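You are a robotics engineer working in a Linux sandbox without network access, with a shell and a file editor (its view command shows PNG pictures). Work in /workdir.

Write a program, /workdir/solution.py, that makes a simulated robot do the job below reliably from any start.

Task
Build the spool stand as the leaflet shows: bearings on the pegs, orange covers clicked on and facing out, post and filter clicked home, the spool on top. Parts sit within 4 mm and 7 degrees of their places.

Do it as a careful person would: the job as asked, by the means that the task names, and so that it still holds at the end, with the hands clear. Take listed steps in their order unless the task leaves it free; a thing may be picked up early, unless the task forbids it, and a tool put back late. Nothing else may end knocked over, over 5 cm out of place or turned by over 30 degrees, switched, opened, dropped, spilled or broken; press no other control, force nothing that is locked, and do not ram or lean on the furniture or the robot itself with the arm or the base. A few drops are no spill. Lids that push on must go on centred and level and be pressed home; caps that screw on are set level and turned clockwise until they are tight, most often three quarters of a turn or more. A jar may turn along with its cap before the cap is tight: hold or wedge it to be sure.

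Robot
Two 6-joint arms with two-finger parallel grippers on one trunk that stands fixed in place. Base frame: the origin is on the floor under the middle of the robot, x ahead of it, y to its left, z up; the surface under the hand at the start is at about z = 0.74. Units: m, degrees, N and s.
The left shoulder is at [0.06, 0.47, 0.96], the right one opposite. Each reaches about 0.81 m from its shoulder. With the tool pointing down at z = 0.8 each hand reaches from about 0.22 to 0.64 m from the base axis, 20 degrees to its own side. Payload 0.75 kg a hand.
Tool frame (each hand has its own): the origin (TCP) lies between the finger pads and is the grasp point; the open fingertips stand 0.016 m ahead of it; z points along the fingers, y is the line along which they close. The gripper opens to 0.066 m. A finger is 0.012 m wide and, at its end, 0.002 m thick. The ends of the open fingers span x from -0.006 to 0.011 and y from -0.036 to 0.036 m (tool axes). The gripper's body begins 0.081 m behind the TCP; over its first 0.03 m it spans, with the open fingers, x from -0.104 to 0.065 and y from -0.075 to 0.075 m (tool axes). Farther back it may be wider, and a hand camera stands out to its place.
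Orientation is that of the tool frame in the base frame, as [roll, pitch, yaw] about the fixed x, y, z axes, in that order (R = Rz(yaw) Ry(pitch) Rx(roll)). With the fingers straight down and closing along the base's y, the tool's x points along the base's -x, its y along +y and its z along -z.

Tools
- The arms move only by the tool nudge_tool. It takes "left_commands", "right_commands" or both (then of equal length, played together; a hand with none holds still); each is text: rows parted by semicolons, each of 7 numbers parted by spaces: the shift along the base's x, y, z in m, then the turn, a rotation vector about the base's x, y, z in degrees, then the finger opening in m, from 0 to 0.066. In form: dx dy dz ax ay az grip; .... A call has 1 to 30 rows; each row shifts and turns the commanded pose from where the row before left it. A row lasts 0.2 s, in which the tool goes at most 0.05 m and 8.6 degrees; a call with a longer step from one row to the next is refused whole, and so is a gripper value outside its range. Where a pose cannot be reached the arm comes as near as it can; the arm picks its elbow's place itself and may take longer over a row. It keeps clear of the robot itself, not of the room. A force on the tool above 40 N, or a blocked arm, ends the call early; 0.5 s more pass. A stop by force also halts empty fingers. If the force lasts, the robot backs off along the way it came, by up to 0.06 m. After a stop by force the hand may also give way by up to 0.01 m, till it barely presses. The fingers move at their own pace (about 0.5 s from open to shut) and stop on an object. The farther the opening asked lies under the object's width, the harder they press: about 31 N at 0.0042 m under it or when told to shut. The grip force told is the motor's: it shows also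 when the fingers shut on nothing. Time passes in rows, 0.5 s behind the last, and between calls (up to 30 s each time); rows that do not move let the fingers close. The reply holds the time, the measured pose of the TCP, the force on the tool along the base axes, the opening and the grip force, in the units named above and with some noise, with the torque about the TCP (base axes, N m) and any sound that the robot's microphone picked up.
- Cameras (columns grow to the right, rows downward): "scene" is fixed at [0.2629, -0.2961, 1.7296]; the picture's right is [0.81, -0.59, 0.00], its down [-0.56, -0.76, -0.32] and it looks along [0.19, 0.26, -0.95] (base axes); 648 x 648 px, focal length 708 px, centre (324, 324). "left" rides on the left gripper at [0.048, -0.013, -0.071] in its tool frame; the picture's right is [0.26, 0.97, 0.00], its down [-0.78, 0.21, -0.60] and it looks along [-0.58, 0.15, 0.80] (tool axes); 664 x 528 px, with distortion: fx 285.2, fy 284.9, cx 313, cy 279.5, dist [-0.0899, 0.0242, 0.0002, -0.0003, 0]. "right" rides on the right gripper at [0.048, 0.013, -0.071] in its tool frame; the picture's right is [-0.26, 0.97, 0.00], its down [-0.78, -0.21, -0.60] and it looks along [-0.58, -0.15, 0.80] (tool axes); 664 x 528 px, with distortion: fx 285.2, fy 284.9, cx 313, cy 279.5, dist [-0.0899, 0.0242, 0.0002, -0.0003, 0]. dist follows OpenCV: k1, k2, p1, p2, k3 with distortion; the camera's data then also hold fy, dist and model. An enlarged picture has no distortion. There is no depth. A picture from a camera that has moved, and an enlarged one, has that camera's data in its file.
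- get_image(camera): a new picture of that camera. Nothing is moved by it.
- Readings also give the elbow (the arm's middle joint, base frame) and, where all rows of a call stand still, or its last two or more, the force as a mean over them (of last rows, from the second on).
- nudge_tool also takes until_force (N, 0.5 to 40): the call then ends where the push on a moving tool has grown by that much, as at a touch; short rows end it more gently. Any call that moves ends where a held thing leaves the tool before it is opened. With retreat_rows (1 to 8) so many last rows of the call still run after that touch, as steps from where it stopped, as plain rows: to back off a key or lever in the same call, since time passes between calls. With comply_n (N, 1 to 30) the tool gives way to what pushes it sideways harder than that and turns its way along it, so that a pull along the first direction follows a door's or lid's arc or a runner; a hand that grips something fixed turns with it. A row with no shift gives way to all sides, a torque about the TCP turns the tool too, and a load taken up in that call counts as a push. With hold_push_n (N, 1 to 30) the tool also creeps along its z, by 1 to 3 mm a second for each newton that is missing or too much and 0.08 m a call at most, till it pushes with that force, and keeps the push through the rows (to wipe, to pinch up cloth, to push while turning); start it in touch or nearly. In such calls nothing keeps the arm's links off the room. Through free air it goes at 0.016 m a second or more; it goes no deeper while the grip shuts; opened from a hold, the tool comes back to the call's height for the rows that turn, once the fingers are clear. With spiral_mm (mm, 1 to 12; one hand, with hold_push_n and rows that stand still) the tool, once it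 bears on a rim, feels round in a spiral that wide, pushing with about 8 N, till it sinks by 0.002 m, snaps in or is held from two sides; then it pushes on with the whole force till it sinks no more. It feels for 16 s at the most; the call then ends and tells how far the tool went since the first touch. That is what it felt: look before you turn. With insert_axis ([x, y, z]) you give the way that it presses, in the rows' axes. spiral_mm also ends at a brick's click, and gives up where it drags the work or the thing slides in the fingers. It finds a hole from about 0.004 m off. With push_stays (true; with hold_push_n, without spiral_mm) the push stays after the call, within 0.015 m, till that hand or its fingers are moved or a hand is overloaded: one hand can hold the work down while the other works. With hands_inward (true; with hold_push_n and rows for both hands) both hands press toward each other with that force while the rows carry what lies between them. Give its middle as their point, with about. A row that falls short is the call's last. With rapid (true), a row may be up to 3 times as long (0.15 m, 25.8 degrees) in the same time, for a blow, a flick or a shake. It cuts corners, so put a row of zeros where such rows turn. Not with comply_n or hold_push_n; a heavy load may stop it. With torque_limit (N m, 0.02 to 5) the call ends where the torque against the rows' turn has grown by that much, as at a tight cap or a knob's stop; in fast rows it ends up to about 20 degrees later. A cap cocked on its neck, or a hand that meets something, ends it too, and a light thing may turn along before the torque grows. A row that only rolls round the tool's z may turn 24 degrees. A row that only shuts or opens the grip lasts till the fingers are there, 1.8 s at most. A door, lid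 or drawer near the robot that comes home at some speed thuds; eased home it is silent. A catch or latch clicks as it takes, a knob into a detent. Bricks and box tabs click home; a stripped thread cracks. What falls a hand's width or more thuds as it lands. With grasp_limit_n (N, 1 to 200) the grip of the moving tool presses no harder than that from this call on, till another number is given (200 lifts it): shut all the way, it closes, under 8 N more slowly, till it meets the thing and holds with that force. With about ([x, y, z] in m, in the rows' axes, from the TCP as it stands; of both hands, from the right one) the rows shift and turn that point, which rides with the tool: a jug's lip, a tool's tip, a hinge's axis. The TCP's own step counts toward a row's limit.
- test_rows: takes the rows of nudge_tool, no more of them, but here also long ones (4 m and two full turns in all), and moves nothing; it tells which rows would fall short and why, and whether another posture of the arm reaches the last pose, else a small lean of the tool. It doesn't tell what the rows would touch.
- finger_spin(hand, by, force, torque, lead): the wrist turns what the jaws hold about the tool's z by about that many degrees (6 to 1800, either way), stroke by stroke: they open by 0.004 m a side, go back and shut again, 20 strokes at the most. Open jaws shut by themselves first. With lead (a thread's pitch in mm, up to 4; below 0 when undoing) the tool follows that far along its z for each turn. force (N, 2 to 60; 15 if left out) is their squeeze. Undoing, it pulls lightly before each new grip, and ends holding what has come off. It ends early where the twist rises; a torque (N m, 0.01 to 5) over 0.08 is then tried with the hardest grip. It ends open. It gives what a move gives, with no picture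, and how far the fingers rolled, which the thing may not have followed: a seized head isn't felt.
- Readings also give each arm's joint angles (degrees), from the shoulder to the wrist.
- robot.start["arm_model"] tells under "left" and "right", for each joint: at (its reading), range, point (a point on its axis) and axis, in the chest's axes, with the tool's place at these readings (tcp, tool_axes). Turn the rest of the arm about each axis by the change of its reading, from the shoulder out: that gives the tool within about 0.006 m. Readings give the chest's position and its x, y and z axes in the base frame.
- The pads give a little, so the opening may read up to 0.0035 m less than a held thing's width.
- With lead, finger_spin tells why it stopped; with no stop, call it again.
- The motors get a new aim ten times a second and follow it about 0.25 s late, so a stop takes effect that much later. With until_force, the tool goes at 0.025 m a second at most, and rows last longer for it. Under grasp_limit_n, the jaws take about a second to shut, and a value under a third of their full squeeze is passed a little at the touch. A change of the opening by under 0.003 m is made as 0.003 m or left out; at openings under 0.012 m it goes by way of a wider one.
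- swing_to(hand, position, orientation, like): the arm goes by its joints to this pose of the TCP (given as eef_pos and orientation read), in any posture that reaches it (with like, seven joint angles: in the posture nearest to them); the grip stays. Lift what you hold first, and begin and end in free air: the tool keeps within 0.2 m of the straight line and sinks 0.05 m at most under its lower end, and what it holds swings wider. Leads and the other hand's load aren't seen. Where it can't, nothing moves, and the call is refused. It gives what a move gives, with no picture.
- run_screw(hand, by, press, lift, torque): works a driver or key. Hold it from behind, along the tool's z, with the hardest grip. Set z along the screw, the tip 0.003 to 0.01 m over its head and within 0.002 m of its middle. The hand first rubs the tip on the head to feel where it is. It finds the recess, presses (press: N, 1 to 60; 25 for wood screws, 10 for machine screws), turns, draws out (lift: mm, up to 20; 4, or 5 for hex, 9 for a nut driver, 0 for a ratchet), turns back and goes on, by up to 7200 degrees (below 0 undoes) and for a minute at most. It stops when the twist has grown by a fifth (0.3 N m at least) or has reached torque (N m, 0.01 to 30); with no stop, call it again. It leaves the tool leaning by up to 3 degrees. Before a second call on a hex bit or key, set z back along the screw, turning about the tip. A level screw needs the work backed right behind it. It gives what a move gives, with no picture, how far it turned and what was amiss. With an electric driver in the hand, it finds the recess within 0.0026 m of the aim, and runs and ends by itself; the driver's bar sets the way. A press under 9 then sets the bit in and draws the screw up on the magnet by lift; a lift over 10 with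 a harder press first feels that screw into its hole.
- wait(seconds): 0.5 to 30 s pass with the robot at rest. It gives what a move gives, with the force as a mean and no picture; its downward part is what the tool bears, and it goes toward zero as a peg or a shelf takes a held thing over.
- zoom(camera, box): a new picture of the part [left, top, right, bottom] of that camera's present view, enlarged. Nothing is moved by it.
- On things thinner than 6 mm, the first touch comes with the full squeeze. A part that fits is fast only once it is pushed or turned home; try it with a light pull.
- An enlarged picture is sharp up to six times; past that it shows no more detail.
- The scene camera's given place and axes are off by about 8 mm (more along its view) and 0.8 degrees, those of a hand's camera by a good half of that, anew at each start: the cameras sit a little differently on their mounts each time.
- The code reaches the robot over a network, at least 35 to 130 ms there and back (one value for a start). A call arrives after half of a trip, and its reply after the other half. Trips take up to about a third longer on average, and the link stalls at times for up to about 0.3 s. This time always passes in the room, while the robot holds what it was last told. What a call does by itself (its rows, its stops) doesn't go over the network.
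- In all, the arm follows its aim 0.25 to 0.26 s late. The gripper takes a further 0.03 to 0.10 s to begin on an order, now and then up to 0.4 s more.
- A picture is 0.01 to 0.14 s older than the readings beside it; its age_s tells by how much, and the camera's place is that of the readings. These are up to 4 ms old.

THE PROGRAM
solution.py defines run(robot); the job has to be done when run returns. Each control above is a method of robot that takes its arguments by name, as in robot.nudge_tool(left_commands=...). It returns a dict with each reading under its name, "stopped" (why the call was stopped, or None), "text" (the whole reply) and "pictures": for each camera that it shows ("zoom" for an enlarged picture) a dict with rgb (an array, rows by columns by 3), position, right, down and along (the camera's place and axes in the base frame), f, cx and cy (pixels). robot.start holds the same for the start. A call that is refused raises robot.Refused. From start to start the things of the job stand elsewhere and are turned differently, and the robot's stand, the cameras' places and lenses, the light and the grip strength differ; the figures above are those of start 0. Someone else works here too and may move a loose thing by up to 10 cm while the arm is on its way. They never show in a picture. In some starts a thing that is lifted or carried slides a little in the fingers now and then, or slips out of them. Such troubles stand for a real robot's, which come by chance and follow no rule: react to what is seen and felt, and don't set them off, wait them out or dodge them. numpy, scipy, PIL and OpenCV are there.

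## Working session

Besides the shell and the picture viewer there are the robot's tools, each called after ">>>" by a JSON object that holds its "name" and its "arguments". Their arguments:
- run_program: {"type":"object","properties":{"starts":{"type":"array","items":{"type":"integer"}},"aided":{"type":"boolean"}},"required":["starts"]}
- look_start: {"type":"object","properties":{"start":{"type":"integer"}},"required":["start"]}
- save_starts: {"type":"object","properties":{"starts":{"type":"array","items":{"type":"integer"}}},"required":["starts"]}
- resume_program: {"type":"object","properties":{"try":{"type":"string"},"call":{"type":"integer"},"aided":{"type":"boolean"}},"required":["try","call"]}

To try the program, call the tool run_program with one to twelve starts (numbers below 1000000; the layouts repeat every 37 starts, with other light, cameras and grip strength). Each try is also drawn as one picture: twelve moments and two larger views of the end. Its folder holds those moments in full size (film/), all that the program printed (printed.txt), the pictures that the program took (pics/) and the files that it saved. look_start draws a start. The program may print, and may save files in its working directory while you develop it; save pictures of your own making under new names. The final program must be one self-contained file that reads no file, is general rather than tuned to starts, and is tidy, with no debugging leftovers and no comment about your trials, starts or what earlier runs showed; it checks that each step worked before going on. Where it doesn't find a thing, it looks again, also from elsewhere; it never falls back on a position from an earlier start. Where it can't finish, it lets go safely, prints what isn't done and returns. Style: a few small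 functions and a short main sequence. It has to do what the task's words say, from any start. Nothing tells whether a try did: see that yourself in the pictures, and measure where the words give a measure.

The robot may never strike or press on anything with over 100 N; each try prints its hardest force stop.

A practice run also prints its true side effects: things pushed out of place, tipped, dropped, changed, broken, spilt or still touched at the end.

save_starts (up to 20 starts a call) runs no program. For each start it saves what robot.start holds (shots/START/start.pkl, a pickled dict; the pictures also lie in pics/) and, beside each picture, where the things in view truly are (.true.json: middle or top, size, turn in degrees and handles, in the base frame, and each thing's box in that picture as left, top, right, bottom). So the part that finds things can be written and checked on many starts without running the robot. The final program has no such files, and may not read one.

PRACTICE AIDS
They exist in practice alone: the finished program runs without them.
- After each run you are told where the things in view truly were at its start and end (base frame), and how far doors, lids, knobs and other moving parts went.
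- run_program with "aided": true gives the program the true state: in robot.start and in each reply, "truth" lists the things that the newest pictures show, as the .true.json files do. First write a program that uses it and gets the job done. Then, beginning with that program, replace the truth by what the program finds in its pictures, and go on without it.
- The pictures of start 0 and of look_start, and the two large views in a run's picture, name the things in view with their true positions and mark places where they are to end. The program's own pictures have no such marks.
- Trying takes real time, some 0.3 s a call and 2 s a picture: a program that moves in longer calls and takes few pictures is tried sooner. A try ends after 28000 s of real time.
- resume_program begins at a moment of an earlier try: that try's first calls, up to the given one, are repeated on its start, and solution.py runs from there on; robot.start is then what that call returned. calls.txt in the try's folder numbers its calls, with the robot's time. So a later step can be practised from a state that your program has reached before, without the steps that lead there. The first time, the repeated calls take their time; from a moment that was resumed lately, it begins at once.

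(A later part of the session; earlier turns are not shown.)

View /workdir/v/a.png

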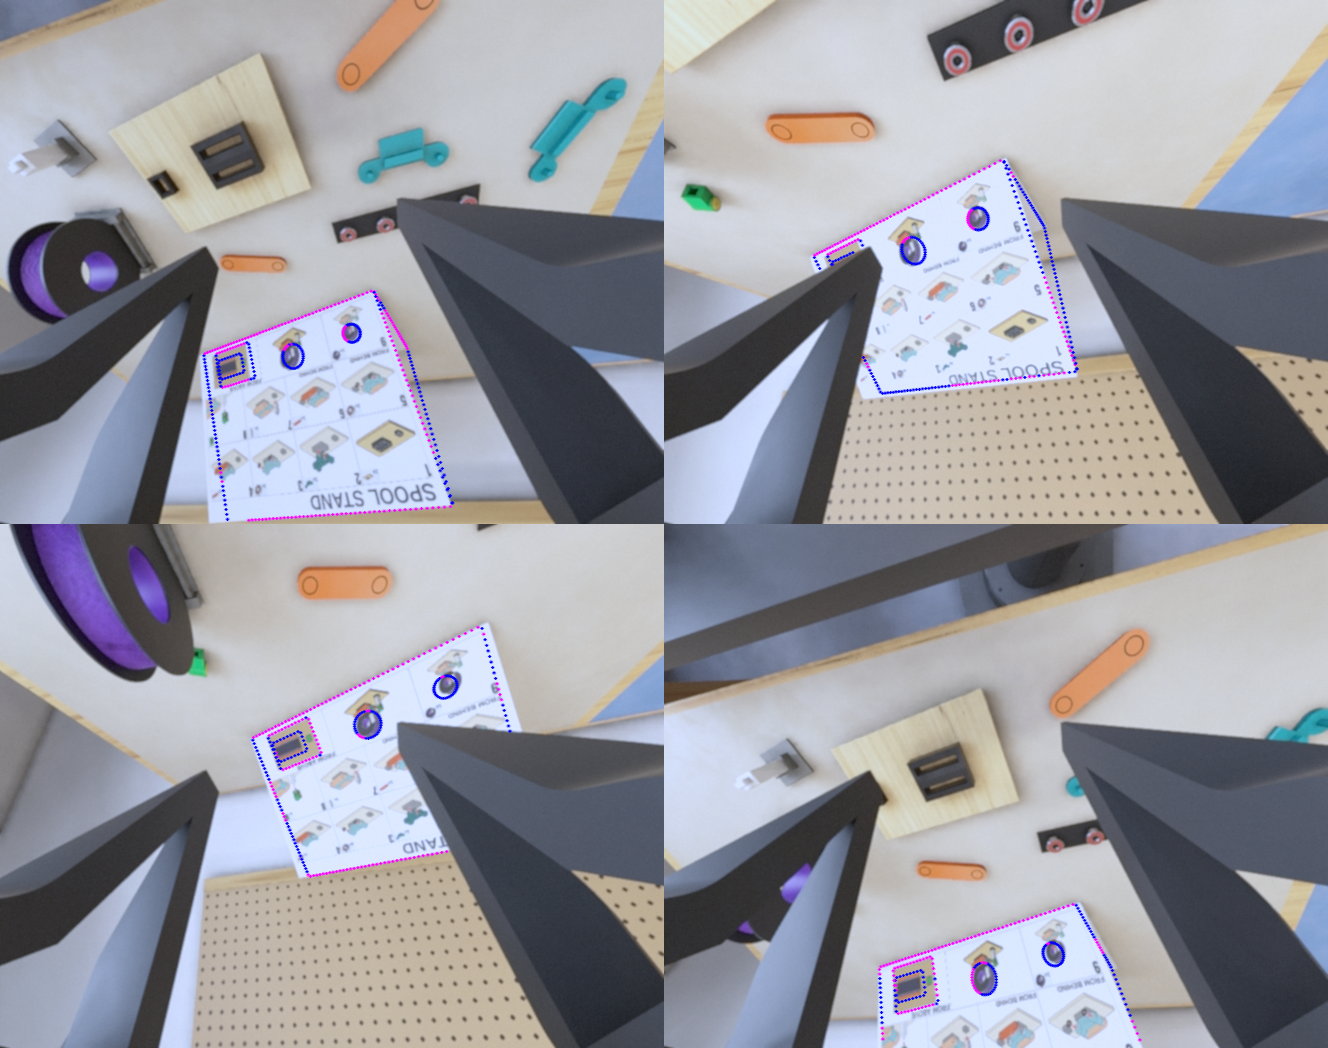

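```bash
cd /workdir && ls && wc -l src/*.py && cat src/a_geom.py src/b_shapes.py src/c_parts.py
```

```text
_e.py
dev
ed.py
lg.sh
log.txt
mk.sh
old
ov.sh
pics
runs
sh.py
shots
solution.py
src
start0
sv.sh
tools.py
v
   60 src/a_geom.py
  113 src/b_shapes.py
  121 src/c_parts.py
  284 src/d_vision.py
   49 src/e_kin.py
  111 src/f_survey.py
  293 src/g_plan.py
  169 src/h_arm.py
  170 src/i_cell.py
  354 src/j_skills.py
   71 src/k_main.py
 1795 total
import contextlib
import copy
import functools
import itertools

import cv2
import numpy as np
from scipy.optimize import least_squares
from scipy.spatial import ConvexHull
from scipy.spatial.transform import Rotation

# ---------------------------------------------------------------- geometry
# Lengths are in mm and angles in degrees; a pose is a 4 x 4 matrix.

X, Y, Z = np.eye(3)
SAME = np.eye(4)
TABLE = 740.0
norm, inv = np.linalg.norm, np.linalg.inv


def unit(v):
    return np.asarray(v, float) / (norm(v, axis=-1, keepdims=True) + 1e-12)


def pose(at=(0, 0, 0), axes=np.eye(3)):
    T = np.eye(4)
    T[:3, :3], T[:3, 3] = axes, at
    return T


def turn(vector, about=(0, 0, 0)):
    R = cv2.Rodrigues(np.radians(np.asarray(vector, float)))[0]
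    return pose(about - R @ np.asarray(about, float), R)


def facing(z, y, at=(0, 0, 0)):
    """The pose with this z axis and a y axis as near to the given one as can be."""
    z = unit(z)
    x = unit(np.cross(y, z))
    return pose(at, np.c_[x, np.cross(z, x), z])


def apply(T, points):
    return np.asarray(points, float) @ T[:3, :3].T + T[:3, 3]


def gap(A, B):
    """The shift and the rotation vector that take pose A to pose B."""
    R = Rotation.from_matrix(B[:3, :3] @ A[:3, :3].T)
    return np.r_[B[:3, 3] - A[:3, 3], R.as_rotvec(degrees=True)]


def moved(T, step):
    return pose(T[:3, 3] + step[:3], turn(step[3:])[:3, :3] @ T[:3, :3])


def angle(a, b):
    return np.degrees(np.arccos(np.clip(unit(a) @ unit(b), -1, 1)))


# ------------------------------------------------------------------ shapes

def box(x, y, z):
    """Corners of a box; a single number stands for the range from minus to plus it."""
    return np.array(list(itertools.product(*[(-r, r) if np.isscalar(r) else r for r in (x, y, z)])), float)


def rectangle(x, y, z):
    return box(x, y, [z])[[0, 1, 3, 2]]


def ring(radius, z, x=0.0, sides=36):
    a = np.linspace(0, 2 * np.pi, sides, endpoint=False)
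    return np.c_[x + radius * np.cos(a), radius * np.sin(a), np.full(sides, z)]


def drum(radius, z, x=0.0, sides=36):
    return np.vstack([ring(radius, h, x, sides) for h in z])


def along_edges(edges, spacing):
    """Rows of point, direction and whatever else is known of an edge, at even steps along each."""
    rows = []
    for a, b, *known in edges:
        n = max(1, round(norm(b - a) / spacing))
        rows.append(np.c_[a + np.outer((np.arange(n) + 0.5) / n, b - a), [np.hstack([unit(b - a), *known])] * n])
    return np.vstack(rows)


class Shape:
    """Convex solids (colour, corners) with flat marks on them (colour, outline, normal), and maybe a bore along z."""

    def __init__(self, solids, marks=(), spacing=1.5, bore=-np.inf):
        self.colours, self.bore = np.array([item[0] for item in [*solids, *marks]]), bore
        self.corners = np.vstack([corners for _, corners in solids])
        self.low, self.high = self.corners.min(0), self.corners.max(0)
        self.middle = (self.low + self.high) / 2
        self.radius = norm(self.corners - self.middle, axis=1).max()
        self.planes, edges = [], []
        for k, (_, corners) in enumerate(solids):
            hull = ConvexHull(corners)
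            normals = hull.equations[:, :3]
            self.planes.append(np.unique(hull.equations.round(4), axis=0))
            edges += [(*corners[np.delete(hull.simplices[i], side)], normals[i], normals[j], normals[i] + normals[j], k)
                      for (i, side), j in np.ndenumerate(hull.neighbors) if j > i and normals[i] @ normals[j] < 0.9999]
        self.skin = np.r_[self.corners, along_edges(edges, 2 * spacing)[:, :3]]
        for k, (_, outline, normal) in enumerate(marks, len(solids)):
            edges += [(a, b, normal, normal, unit(a - outline.mean(0)), k) for a, b in zip(outline, np.roll(outline, 1, 0))]
        rows = along_edges(edges, spacing)
        for k, planes in enumerate(self.planes):
            buried = (rows[:, :3] @ planes[:, :3].T + planes[:, 3]).max(1) < 0.05
            rows = rows[~buried | (rows[:, -1] == k) | (rows[:, -1] >= len(solids))]
        self.points, self.tangents, self.n1, self.n2, self.outward = np.split(rows[:, :-1], 5, axis=1)
        self.colour, self.printed = self.colours[rows[:, -1].astype(int)], rows[:, -1] >= len(solids)

    def distance(self, points, limit):
        """How near the points come to the solids (own axes), at most the limit."""
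        near = points[((points > self.low - limit) & (points < self.high + limit)).all(1)]
        if not len(near):
            return limit
        outside = np.min([(near @ planes[:, :3].T + planes[:, 3]).max(1) for planes in self.planes], 0)
        return min(limit, np.maximum(outside, self.bore - np.hypot(near[:, 0], near[:, 1])).min())

    def hides(self, eye, points):
        """Which points lie behind one of the solids as seen from the eye (own axes)."""
        hidden = np.zeros(len(points), bool)
        rays = points - eye
        ends = 1 - 0.6 / norm(rays, axis=1)
        for planes in self.planes:
            height = planes[:, :3] @ eye + planes[:, 3] + 0.05
            slope = rays @ planes[:, :3].T
            t = -height / np.where(abs(slope) < 1e-9, 1e-9, slope)
            enter = np.where(slope < 0, t, 0).max(1, initial=0)
            hidden |= (height.max() > 0) & (enter < np.minimum(np.where(slope >= 0, t, 1).min(1, initial=1), ends))
        return hidden


class Body:
    """A shape at a pose."""

    def __init__(self, shape, at=None):
        self.shape, self.pose = shape, at

    @property
    def middle(self):
        return apply(self.pose, self.shape.middle)


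def shift_all(bodies, change):
    for body in bodies:
        body.pose = change @ body.pose


def clearance(these, those, limit):
    """The least distance between two sets of bodies, at most the limit."""
    for a, b in itertools.product(these, those):
        if norm(a.middle - b.middle) < a.shape.radius + b.shape.radius + limit:
            T = inv(a.pose) @ b.pose
            limit = b.shape.distance(apply(inv(T), a.shape.skin), a.shape.distance(apply(T, b.shape.skin), limit))
            if limit < 0:
                break
    return limit


def bottom(bodies):
    return min(apply(body.pose, body.shape.corners)[:, 2].min() for body in bodies)


def room(bodies, obstacles, limit):
    """How far bodies stay from the table and the obstacles, at most the limit."""
    return clearance(bodies, obstacles, min(limit, bottom(bodies) - TABLE))


# ------------------------------------------------------------------- parts

def lying(rotation, height=0.0):
    return turn(rotation), height


FLAT = lying(0 * X)


class Kind(Shape):
    """A shape that can be looked for.

    clue: a colour, where that is on the part, and about how wide it shows.
    rests: each way in which it may lie, the usual one first, as a turn and a height over the table.
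    twins: turns that leave it the same.
    pinches: a point, an axis and a width at which fingers can hold it, and a cost if that is a makeshift.
    depths: how far their tips go past that point.
    sure: the share of its outline that has to show from afar. yaws: the headings at which it is looked for.
    """

    def __init__(self, name, solids, marks=(), clue=None, rests=(FLAT,), twins=(SAME,), pinches=(), depths=(1, 3, 6),
                 sure=0.4, yaws=range(0, 360, 10), **shape):
        super().__init__(solids, marks, **shape)
        self.name, self.clue, self.sure, self.yaws = name, clue, sure, yaws
        self.twins, self.pinches, self.depths = twins, pinches, depths
        self.rests = [pose((TABLE + height - apply(T, self.corners)[:, 2].min()) * Z) @ T for T, height in rests]

    def oddness(self, T):
        """How far a pose is tilted from the nearest way of lying, and more if that is not the usual one."""
        return min(angle((T @ twin)[2, :3], rest[2, :3]) + 5 * k for k, rest in enumerate(self.rests) for twin in self.twins)


def on_sheet(outline):
    return apply(pose([0, -96.5, 0]) @ turn(54.3 * X), outline)


def across(points):
    return points[:, [0, 2, 1]]


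HALF_TURNS, HALF_ROUND = (SAME, turn(180 * Z)), range(0, 180, 10)
SHEET = turn(54.3 * X)[:3, 2]

BASE = Kind(
    'base',
    [('wood', box(70, (-119.8, 74.9), (3.5, 15))), ('black', box(26.5, 32, (15, 33.4))),
     ('black', box(14, (-107.3, -85.3), (15, 29.4)))],
    [('any', rectangle(5.1, 26.9, 33.4) + 13.25 * s * X, Z) for s in (-1, 1)]
    + [('any', rectangle(9.75, 6.7, 29.4) - 96.3 * Y, Z)],
    clue=('black', (0, 0, 28), 62), rests=[lying(0 * X, 3.5)], pinches=[((0, 0, 28), X, 53)], depths=[4], sure=0.5, spacing=2)
FRAME = Kind(
    'frame',
    [('teal', corners) for corners in [
        drum(14, (0, 7), -40), drum(14, (0, 7), 40), box(40, (-14, 1.9), (0, 7)), box(21.9, (-13.9, -4.2), (7, 15.3)),
        np.r_[box(25, (-32.2, -14), (0, 7)), box(23.65, (-34, -14), (1, 6))],
        *(np.r_[drum(3.8, (7, 19.4), x, 16), ring(3.15, 20.5, x, 16)] for x in (-40, 40))]],
    clue=('teal', (0, -10, 7), 56), rests=[FLAT, lying(155 * X), lying(-90 * X), lying(-129 * X)],
    pinches=[((0, -24, 5.5), X, 50), ((0, -16, 5.5), Y, 36), ((0, -8, 7.6), Z, 15.3), ((0, -25, 3.5), Z, 7),
             *(((s * x, 0, 5.5), turn(s * slant * Z)[:3, 1], 28) for s in (-1, 1) for x, slant in ((39, 0), (40, 25)))])
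COVER = Kind(
    'cover', [('orange', np.r_[drum(14, (0, 9), -40), drum(14, (0, 9), 40)])],
    [('any', ring(radius, 9, x), Z) for x in (-40, 40) for radius in (7.7, 8.7)],
    clue=('orange', (0, 0, 6), 56), rests=[lying(a * X) for a in (0, 180, 90, -90)], twins=HALF_TURNS, yaws=HALF_ROUND,
    pinches=[((x, 0, 6), Y, 28) for x in (-35, 0, 35)] + [((0, y, 4.5), Z, 9) for y in (-9, 9)])
BEARING = Kind(
    'bearing', [('steel', drum(11, (-3.5, 3.5)))],
    [(colour, ring(radius, 3.5 * s), s * Z) for s in (-1, 1) for colour, radius in (('red', 9.3), ('steel', 6))],
    clue=('red', (0, 0, 3.5), 12), rests=[FLAT, lying(90 * X)], yaws=range(0, 180, 20),
    twins=[turn(a * Z) @ flip for a in range(0, 360, 15) for flip in (SAME, turn(180 * X))],
    pinches=[((0, 0, z), X, 22) for z in (0, 2.5)], depths=(3, 5.5), sure=0.28)
POST = Kind(
    'post',
    [('white', box(11, 8, (14, 58))), ('white', box(8, 5, (0, 14))),
     ('white', np.r_[box(6, 3.25, (58, 67)), box(5.2, 2.45, (58, 68.5))])],
    clue=('bright', (0, 0, 36), 36), rests=[lying(90 * X), lying(90 * Y)], twins=HALF_TURNS,
    pinches=[((0, 0, z), axis, width) for z in (50, 25) for axis, width in ((X, 22), (Y, 16))])
FILTER = Kind(
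    'filter', [('green', box(11.2, 10.2, (0, 17.6))), ('green', across(drum(11, (-12, 12))) + 23.6 * Z)],
    [('wood', across(ring(8.4, 12.5 * s)) + 23.6 * Z, s * Y) for s in (-1, 1)],
    clue=('green', (0, 0, 17), 30), rests=[lying(90 * Y), lying(90 * X), FLAT], twins=HALF_TURNS,
    pinches=[((0, 0, 9), X, 22.4), ((0, 0, 9), Y, 20.4), ((0, 0, 23.6), Y, 25), ((0, 0, 21), X, 22.4), ((0, 0, 17.3), Z, 34.6, 2.5)])
SPOOL = Kind(
    'spool',
    [('dark', drum(70, (19.65, 22.5), 0, 72)), ('dark', drum(70, (-22.5, -19.65), 0, 72)),
     ('purple', drum(58, (-19.65, 19.65), 0, 72))],
    [('any', ring(26, 22.5 * s), s * Z) for s in (-1, 1)],
    clue=('purple', (0, 0, 0), 60), rests=[lying(90 * X, 7), lying(90 * X), FLAT], twins=(SAME, turn(180 * Y)),
    pinches=[((0, 52, 0), Z, 45), *((47.5 * way + 14 * Z, way, 45) for way in ring(1, 0, sides=12))], depths=[6], spacing=3, bore=26)
RACK = Kind('rack', [('black', box(98, 18, (0, 5)))] + [('', drum(6, (5, 12), x, 8)) for x in (-78, -26, 26, 78)],
            clue=('black', (0, 0, 5), 78), yaws=HALF_ROUND, twins=HALF_TURNS, spacing=3)
HOLDER_SOLIDS = [('dull', box(25, 25, (0, 5))), ('dull', box(14, 11, (5, 19)))]
HOLDER = Kind('holder', HOLDER_SOLIDS)
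HELD_POST = Kind('post in its holder', [*HOLDER_SOLIDS, ('white', box(11, 8, (19, 63.5))), ('white', box(6, 3.25, (63.5, 74)))],
                 clue=('bright', (0, 0, 50), 34), yaws=HALF_ROUND)
CHOCK = Kind('chock', [('', box(55, 36, (0, 20)))], spacing=4)
LEAFLET = Kind(
    'leaflet', [('pale', np.r_[on_sheet(box(210, (0, 326), [0])), box(210, [96.5], [0])])],
    [('black', on_sheet(rectangle((104, 171), (27, 67), 0)), SHEET), ('wood', on_sheet(rectangle((79, 174), (10, 84), 0)), SHEET),
     ('black', on_sheet(ring(23, 0) + [-19, 66, 0]), SHEET), ('black', on_sheet(ring(16, 0) + [-147, 59, 0]), SHEET)],
    clue=('purple', on_sheet([-24, 68, 0]), 18), yaws=range(-130, -46, 4), spacing=8)

SHELVES = {BASE: 15, RACK: 12}
# The arms keep out of their own pedestal, and of the next workplace, which begins a little beyond the leftmost part.
PEDESTAL = Body(Shape([('', box((-100, 172), 500, (700, 834)))], spacing=10), SAME)
NEIGHBOUR = Shape([('', box((200, 900), (110, 510), (700, 805)))], spacing=10)
WRIST = Shape([('', box((120, 330), 38, 38))], spacing=6)
PALM = Shape([('', corners) for corners in [
    box((-25, 35), 80, (-109, -75)), box((35, 70), 31, (-105, -65)), box((-117, -57), 32, (-140, -87)),
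    box((-57, -20), 20, (-135, -76)), box(43, 40, (-240, -104))]], spacing=4)
PADS, EYE = pose([3.6, 0, 12]), np.array([48, 0, -71])


@functools.cache
def fingers(opening, shade='black'):
    sections = [box(x, np.add(y, opening / 2), [z]) for x, y, z in [
        ((-1.4, 8.6), (0, 2), 16), ((-14.1, 15.7), (3.5, 17.5), -20), ((-17, 17.3), (4.3, 21), -28),
        ((-27, 28), (6, 25.5), -48), (20, (6.5, 25.5), -72)]]
    pieces = [(shade, sections[:2]), ('', sections[1:3]), ('', sections[2:])]
    return Shape([(colour, np.vstack(piece) * [1, s, 1]) for colour, piece in pieces for s in (-1, 1)])
```

```bash
cd /workdir && cat src/d_vision.py src/e_kin.py
```

```text
# ------------------------------------------------------------------ vision

# Hue, tolerance and least chroma of each colour, where the table counts as neutral.
HUES = {'red': (26, 14, 0.12), 'orange': (52, 12, 0.14), 'wood': (85, 38, 0.035), 'green': (165, 26, 0.15),
        'teal': (206, 24, 0.13), 'purple': (290, 18, 0.12)}
# For each shade without a hue: a mix of red, green and blue, and where that goes from unlike to like it.
SHADES = {'pale': ((0, 0, 0), -1, 0), 'bright': ((-1, 0, 2), 0.6, 1.7), 'white': ((0, 0, 1), -0.3, 1.35), 'dull': ((1, 0, 0), 1.3, 0.5)}


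def ramp(x, low, high):
    return np.clip((x - low) / (high - low), 0, 1)


class View:
    """A picture without distortion, with the pose of its camera and the fingers in front of it."""

    def __init__(self, picture, tint, at, mount, fingers):
        self.rgb = np.float32(picture['rgb'] / tint)
        self.soft = cv2.GaussianBlur(self.rgb, (0, 0), 0.7)
        self.f, self.centre = picture['f'], np.array([picture['cx'], picture['cy']]) - 0.5
        self.size = np.array(self.rgb.shape[1::-1])
        self.pose, self.mount, self.fingers = at, mount, fingers
        self.maps = {}

    def project(self, points):
        local = apply(inv(self.pose), points)
        depth = np.maximum(local[..., 2:], 1.0)
        return self.f * local[..., :2] / depth + self.centre, depth[..., 0]

    def onto(self, pixel, height):
        """Where the ray through a pixel comes down to this height."""
        ray = self.pose[:3, :3] @ np.r_[(pixel - self.centre) / self.f, 1]
        return self.pose[:3, 3] + ray * (height - self.pose[2, 3]) / min(ray[2], -1e-3)

    def colours(self, points):
        """The colours at those of some points that are in the picture and not behind the fingers."""
        pixel, _ = self.project(points)
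        hidden = self.fingers.hides(self.mount[:3, 3], apply(self.mount @ inv(self.pose), points))
        return sample(self.soft, pixel[None])[0, ((pixel > 0) & (pixel < self.size)).all(1) & ~hidden]

    def likeness(self, colour):
        """How much each pixel looks like a colour, from 0 to 1."""
        rgb = self.soft
        r, g, b = np.moveaxis(rgb / (rgb.sum(2, keepdims=True) + 0.15), 2, 0)
        chroma = (r - g) / 2 ** 0.5 + 1j * (r + g - 2 * b) / 6 ** 0.5
        lit = ramp(rgb.max(2), 0.25, 0.4)
        if colour in HUES:
            hue, tolerance, least = HUES[colour]
            off = abs(np.angle(chroma * np.exp(-1j * np.radians(hue)), deg=True))
            like = ramp(off / tolerance, 1.3, 0.7) * ramp(abs(chroma) / least, 0.5, 1) * (lit if least < 0.1 else 1)
            return np.maximum(like, 0.5 * self.likeness('pale')) if colour == 'wood' else like
        if colour in ('black', 'dark'):
            return ramp(rgb.max(2) - 0.27 * (colour == 'dark'), 0.7, 0.4)
        if colour in SHADES:
            mix, low, high = SHADES[colour]
            return ramp(abs(chroma), 0.14, 0.09) * lit * ramp(rgb @ np.float32(mix), low, high)
        return 1 - self.likeness('red') if colour == 'steel' else np.ones_like(lit)

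    def map(self, colour):
        """The likeness from 0 to 255, worked out only once."""
        if colour not in self.maps:
            self.maps[colour] = np.uint8(255 * self.likeness(colour) + 0.5)
        return self.maps[colour]


def sample(image, spots):
    return cv2.remap(image, np.float32(spots), None, cv2.INTER_LINEAR, borderMode=cv2.BORDER_REPLICATE)


def in_front(view, body, others):
    """Those of the others that may hide some of a body."""
    eye = view.pose[:3, 3]
    ray = body.middle - eye
    return [other for other in others for way in [other.middle - eye]
            if norm(way - ray * np.clip(way @ ray / (ray @ ray), 0, 1)) < other.shape.radius + body.shape.radius]


class Edges:
    """The edge points of a body that a view should show."""

    def __init__(self, view, body, others=()):
        self.view, self.body, shape = view, body, body.shape
        rays = unit(apply(inv(body.pose), view.pose[:3, 3]) - shape.points)
        c1, c2 = (rays * shape.n1).sum(1), (rays * shape.n2).sum(1)
        crease = (np.minimum(c1, c2) > 0.1) & (((shape.n1 * shape.n2).sum(1) < 0.85) | shape.printed)
        index = np.flatnonzero(((c1 * c2 < 0) & ~shape.printed | crease) & (shape.colour != ''))
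        self.whole = len(index)
        world = apply(body.pose, shape.points[index])
        pixel, depth = view.project(world)
        shown = ((pixel > 3) & (pixel < view.size - 4)).all(1) & (depth > 15)
        for other in {body, *in_front(view, body, [*others, Body(view.fingers, view.pose @ inv(view.mount))])}:
            back = inv(other.pose)
            shown[shown] = ~other.shape.hides(apply(back, view.pose[:3, 3]), apply(back, world[shown]))
        index, world, self.pixel = index[shown], world[shown], pixel[shown]
        self.points, self.colour, self.count = shape.points[index], shape.colour[index], len(index)
        self.border = (~crease | shape.printed)[index] & (self.colour != 'any')
        self.scale = view.f / np.median(depth[shown]) if self.count else 1.0
        self.along, outward = (unit(view.project(world + 0.1 * v[index] @ body.pose[:3, :3].T)[0] - self.pixel)
                               for v in (shape.tangents, shape.outward))
        self.normal = self.along[:, ::-1] * [1, -1]
        self.normal *= np.where((self.normal * outward).sum(1) < 0, -1, 1)[:, None]

    def likeness(self, spots, chosen=slice(None)):
        """How much the picture has each point's own colour at that point's row of spots."""
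        like = np.zeros(spots.shape[:2], np.float32)
        for colour in set(self.colour[chosen]):
            own = self.colour[chosen] == colour
            like[own] = sample(self.view.map(colour), spots[own]) / 255
        return like

    def contrast(self, shifts, step):
        """The mean contrast across the borders for each of some shifts across the picture."""
        chosen = np.flatnonzero(self.border)[::1 + self.border.sum() // 90]
        sides = [np.float32(self.pixel[chosen, None] + self.scale * (shifts + way * step * self.normal[chosen, None])) for way in (-1, 1)]
        inner, outer = (self.likeness(side, chosen) for side in sides)
        change = np.square(np.subtract(*(sample(self.view.soft, side) for side in sides))) @ np.ones(3, np.float32)
        least = np.where(self.colour[chosen, None] == 'steel', 0, -1)
        return (np.maximum(inner - outer, least) + 0.5 * inner * outer * change / (change + 0.15 ** 2)).mean(0)

    def scan(self, reach):
        """Note the picture's edges within reach of each point."""
        self.step = step = max(1.0, reach * self.scale / 14)
        n = max(5, int(reach * self.scale / step)) + 4
        offsets = step * np.arange(-n, n + 1)
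        spots = self.pixel[:, None] + offsets[:, None] * self.normal[:, None]
        soft = cv2.GaussianBlur(self.view.rgb, (0, 0), 0.8 * step)
        strip = np.mean([sample(soft, spots + k * step * self.along[:, None]) for k in (-1.5, 0, 1.5)], 0)
        slope = norm(strip[:, 2:] - strip[:, :-2], axis=2)
        before, peak, after = slope[:, 1:-3], slope[:, 2:-2], slope[:, 3:-1]
        self.offsets = offsets[3:-3] + step * np.clip((after - before) / (4 * peak - 2 * before - 2 * after + 1e-6), -0.5, 0.5)
        like = self.likeness(spots)
        inner, outer = like[:, :-6], like[:, 6:]
        self.strength = (peak > before) * (peak >= after) * peak ** 2 / (peak ** 2 + 0.06 ** 2) * inner * np.where(
            self.border[:, None], 1 - 0.6 * outer, 0.5 * outer)
        return self

    def match(self, width):
        """For each point: where it is, how far its edge lies off, a weight, and the direction of that."""
        view = self.view
        world = apply(self.body.pose, self.points)
        pixel, depth = view.project(world)
        off = self.offsets - ((pixel - self.pixel) * self.normal).sum(1)[:, None]
        weights = self.strength * np.exp(-0.5 * (off / max(width * self.scale, 0.8 * self.step)) ** 2)
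        total = weights.sum(1)
        slant = -((pixel - view.centre) * self.normal).sum(1) / view.f
        off = (weights * off).sum(1) / (total + 1e-9) * depth / view.f
        return world, off, total / (total + 0.25), np.c_[self.normal, slant] @ view.pose[:3, :3].T

    def found(self, strict):
        """How many of the border points lie on an edge of the picture; if strict, going by the sides on which fewest do."""
        hits = self.match(0.3)[2][self.border] > 0.4
        sides = (self.normal[self.border] @ ring(1, 0, sides=24)[:12, :2].T) ** 2
        return len(hits) * (hits @ sides / (sides.sum(0) + 1e-9)).min() if strict else hits.sum()


class Group:
    """Bodies and views that move as one; the spread is how far they may be off along and about the pivot's axes."""

    def __init__(self, members, pivot, spread):
        self.members, self.pivot, self.total = members, pivot, np.zeros(6)
        self.prior = (np.asarray(spread, float) + 1e-4) ** -2

    def move(self, step):
        self.total = self.total + step
        shift_all(self.members, self.pivot @ moved(SAME, step) @ inv(self.pivot))

    def shift(self, way):
        self.move(np.r_[way @ self.pivot[:3, :3], 0, 0, 0])

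    def slopes(self, edges, points, directions):
        """How each kind of move takes edge points along their directions, as their view sees it."""
        axes, sign = self.pivot[:3, :3], (edges.body in self.members) - (edges.view in self.members)
        return sign * np.c_[directions @ axes, np.radians(np.cross(points - self.pivot[:3, 3], directions)) @ axes]


def fit(views, bodies, groups, reach, others=()):
    """Move the groups till the bodies' edges lie on the pictures' edges; gives the matched edges."""
    prior = np.concatenate([group.prior for group in groups])
    while True:
        edges = [Edges(view, body, [*bodies, *others]) for view in views for body in bodies
                 if any((body in group.members) != (view in group.members) for group in groups)]
        edges = [e.scan(reach) for e in edges if e.count]
        for width in reach * np.array([0.6, 0.6, 0.45, 0.45, 0.3, 0.3, 0.2, 0.2]):
            H, g = np.diag(prior), -prior * np.concatenate([group.total for group in groups])
            for e in edges:
                world, off, weight, direction = e.match(width)
                J = np.hstack([group.slopes(e, world, direction) for group in groups])
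                weight = weight / (0.15 + 1.0 / e.scale + 0.3 * width) ** 2
                H += J.T @ (J * weight[:, None])
                g += J.T @ (weight * off)
            for group, step in zip(groups, np.linalg.solve(H, g).reshape(-1, 6)):
                group.move(step)
        if reach < 1.3:
            return edges
        reach /= 2


def support(edges, *bodies, doubt=5, strict=False):
    """The share of some bodies' borders that the pictures bear out."""
    own = [e for e in edges if e.body in bodies]
    return sum(e.found(strict) for e in own) / (sum(e.border.sum() for e in own) + doubt)


def merit(edges):
    """A score by which to choose between fits: it gains with each edge point that is found and loses with each other."""
    return sum((e.match(0.3)[2] - 0.35).sum() for e in edges)


def best_fit(views, body, group, starts, others):
    """Fit a body from one starting step after another till the views bear it out well, and keep the best fit."""
    first, results = body.pose, []
    for start in starts:
        body.pose, group.total = first, np.zeros(6)
        group.move(start)
        group.shift(align(views[0], [body], 4, others)[1])
        edges = fit(views, [body], [group], 2, others)
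        results.append((merit(edges) - 3 * (group.prior @ group.total ** 2) ** 0.5, support(edges, body), body.pose, group.total))
        _, share, body.pose, group.total = max(results, key=lambda r: r[0])
        if share > 0.8 - 0.013 * len(results):
            return


def align(view, bodies, reach, others=()):
    """The shift of bodies across the picture at which their colours suit it best, as (contrast, shift)."""
    edges = [e for body in bodies for e in [Edges(view, body, [*bodies, *others])] if e.border.sum() > 7]
    if not edges:
        return 0.0, np.zeros(3)
    shifts = np.stack(np.meshgrid(*[np.linspace(-reach, reach, 17)] * 2), 2).reshape(-1, 2)
    contrast = np.average([e.contrast(shifts, max(1.0, reach / 8)) for e in edges], 0, [e.border.sum() ** 0.5 for e in edges])
    best = np.argmax(contrast - 0.03 * norm(shifts, axis=1) / reach)
    return contrast[best], view.pose[:3, :2] @ shifts[best]


def ground(spot, known):
    """How far over the table the base or the rack would hold a thing at this spot."""
    for body in known:
        own = apply(inv(body.pose), spot)
        if body.shape in SHELVES and ((body.shape.low < own) & (own < body.shape.high))[:2].all():
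            return SHELVES[body.shape]
    return 0


def resting(view, kind, rests, pixel, point, known):
    """For each way of lying, the poses at all headings at which a point of a thing shows at a pixel."""
    for rest, height in itertools.product(rests, (0, *SHELVES.values())):
        own = apply(rest, point)
        spot = view.onto(pixel, own[2] + height)
        if ground(spot, known) == height:
            yield [turn(yaw * Z, spot) @ pose(spot - own) @ rest for yaw in kind.yaws]


def blobs(view, colour):
    """The (area, centre) of a colour's regions; a bright one is any that stands out sharply from what is round it."""
    if colour != 'bright':
        _, _, stats, centres = cv2.connectedComponentsWithStats(view.map(colour) // 128)
        return [(area, centre) for area, centre in zip(stats[1:, 4], centres[1:]) if area > 12]
    finder = cv2.MSER_create(delta=7, max_variation=0.3)
    finder.setPass2Only(True)
    regions, _ = finder.detectRegions(view.map(colour))
    return {tuple(region.mean(0) // 6): (len(region), region.mean(0)) for region in regions}.values()


def patches(view, kind, rests, known):
    """The resting poses of a kind at the patches of its colour that have about its size."""
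    colour, point, size = kind.clue
    for area, centre in blobs(view, colour):
        for guesses in resting(view, kind, rests, centre, point, known):
            spot = apply(guesses[0], point)
            width = area ** 0.5 * view.project(spot)[1] / view.f
            taken = any(other.shape.distance(apply(inv(other.pose), [spot]), 5) < 1 for other in known)
            if 0.45 < width / size < 1.8 and 200 < spot[0] < 850 and -780 < spot[1] < 500 and not taken:
                yield guesses


def sightings(view, kind, places, spread, known=(), count=1):
    """The matched edges of a thing for the headings at which it suits each of some places best."""
    reach = np.clip(0.5 * kind.radius, 8, kind.clue[2])
    for guesses in places:
        contrast, shifts = zip(*(align(view, [Body(kind, guess)], reach, known) for guess in guesses))
        peaks = np.flatnonzero(contrast >= np.maximum(0.1, np.maximum(np.roll(contrast, 1), np.roll(contrast, -1))))
        for k in sorted(peaks, key=lambda k: -contrast[k])[:count]:
            middle = apply(guesses[k], kind.middle)
            body = Body(kind, pose(view.onto(view.project(middle + shifts[k])[0], middle[2]) - middle) @ guesses[k])
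            yield from fit([view], [body], [Group([body], pose(body.middle), spread)], max(3, kind.radius / 7), known)


# -------------------------------------------------------------- kinematics

LIMITS = np.array([[-175, 175], [-100, 68], [27, 172], [-165, 165], [10, 118], [-165, 165]], float)
UPPER_ARM, ELBOW_BEND, FOREARM, HAND = 305.94, 11.31, 300.0, 199.8
WEIGHTS, GIVE = np.array([0, 0, 2.08, 0, -0.41, 0, 1]) / 1.745, np.array([0, 0.17, 0.2, 0.21, 0.03, 0])
TOOL = pose(HAND * X, np.c_[-Z, Y, X])


def shoulder(side):
    """The side is 1 for the right arm and -1 for the left."""
    return np.array([59.7, -470.0 * side, 960.2])


def links(side, q):
    """The poses of an arm's six links and of its tool."""
    steps = [pose(shoulder(side)) @ turn(side * q[0] * Z), turn(q[1] * Y), pose([60, 0, 300]) @ turn((q[2] - 90) * Y),
             turn(side * q[3] * X), pose(FOREARM * X) @ turn(q[4] * Y), turn(side * q[5] * X), TOOL]
    return list(itertools.accumulate(steps, np.matmul))


def forward(side, q):
    return links(side, q)[-1]


def backward(side, T):
    """The joint angles for a tool pose, with the elbow up; nearly stretched out if it is too far."""
    wrist = T[:3, 3] - HAND * T[:3, 2] - shoulder(side)
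    d, a, b = min(norm(wrist), 600.5), UPPER_ARM, FOREARM
    heading = np.degrees(np.arctan2(wrist[1], wrist[0]))
    rise, near, bend = np.degrees(np.arccos(np.clip(
        [unit(wrist)[2], (a * a + d * d - b * b) / (2 * a * d), (a * a + b * b - d * d) / (2 * a * b)], -1, 1)))
    R = (turn(heading * Z) @ turn((rise - near - bend + 90) * Y))[:3, :3].T @ T[:3, :3] @ TOOL[:3, :3].T
    wrist = [side * np.arctan2(R[1, 0], -R[2, 0]), np.arccos(np.clip(R[0, 0], -1, 1)), side * np.arctan2(R[0, 1], R[0, 2])]
    return np.r_[side * heading, rise - near - ELBOW_BEND, 180 + ELBOW_BEND - bend, np.degrees(wrist)]


def sag(side, q):
    """How far the arm's weight pulls each joint from its aim."""
    heights = np.array([[link[2, 3] for link in links(side, q + step)] for step in np.eye(7, 6)]) @ WEIGHTS
    return GIVE * (heights[6] - heights[:6])


def strain(side, T):
    """A cost that grows as a tool pose takes the joints to their limits."""
    q = backward(side, T)
    slack = np.minimum(q - LIMITS[:, 0], LIMITS[:, 1] - q)
    return np.exp(-slack / 12).sum() + (q[3] / 150) ** 2 + (q[5] / 300) ** 2 if slack.min() > 0 else np.inf
```

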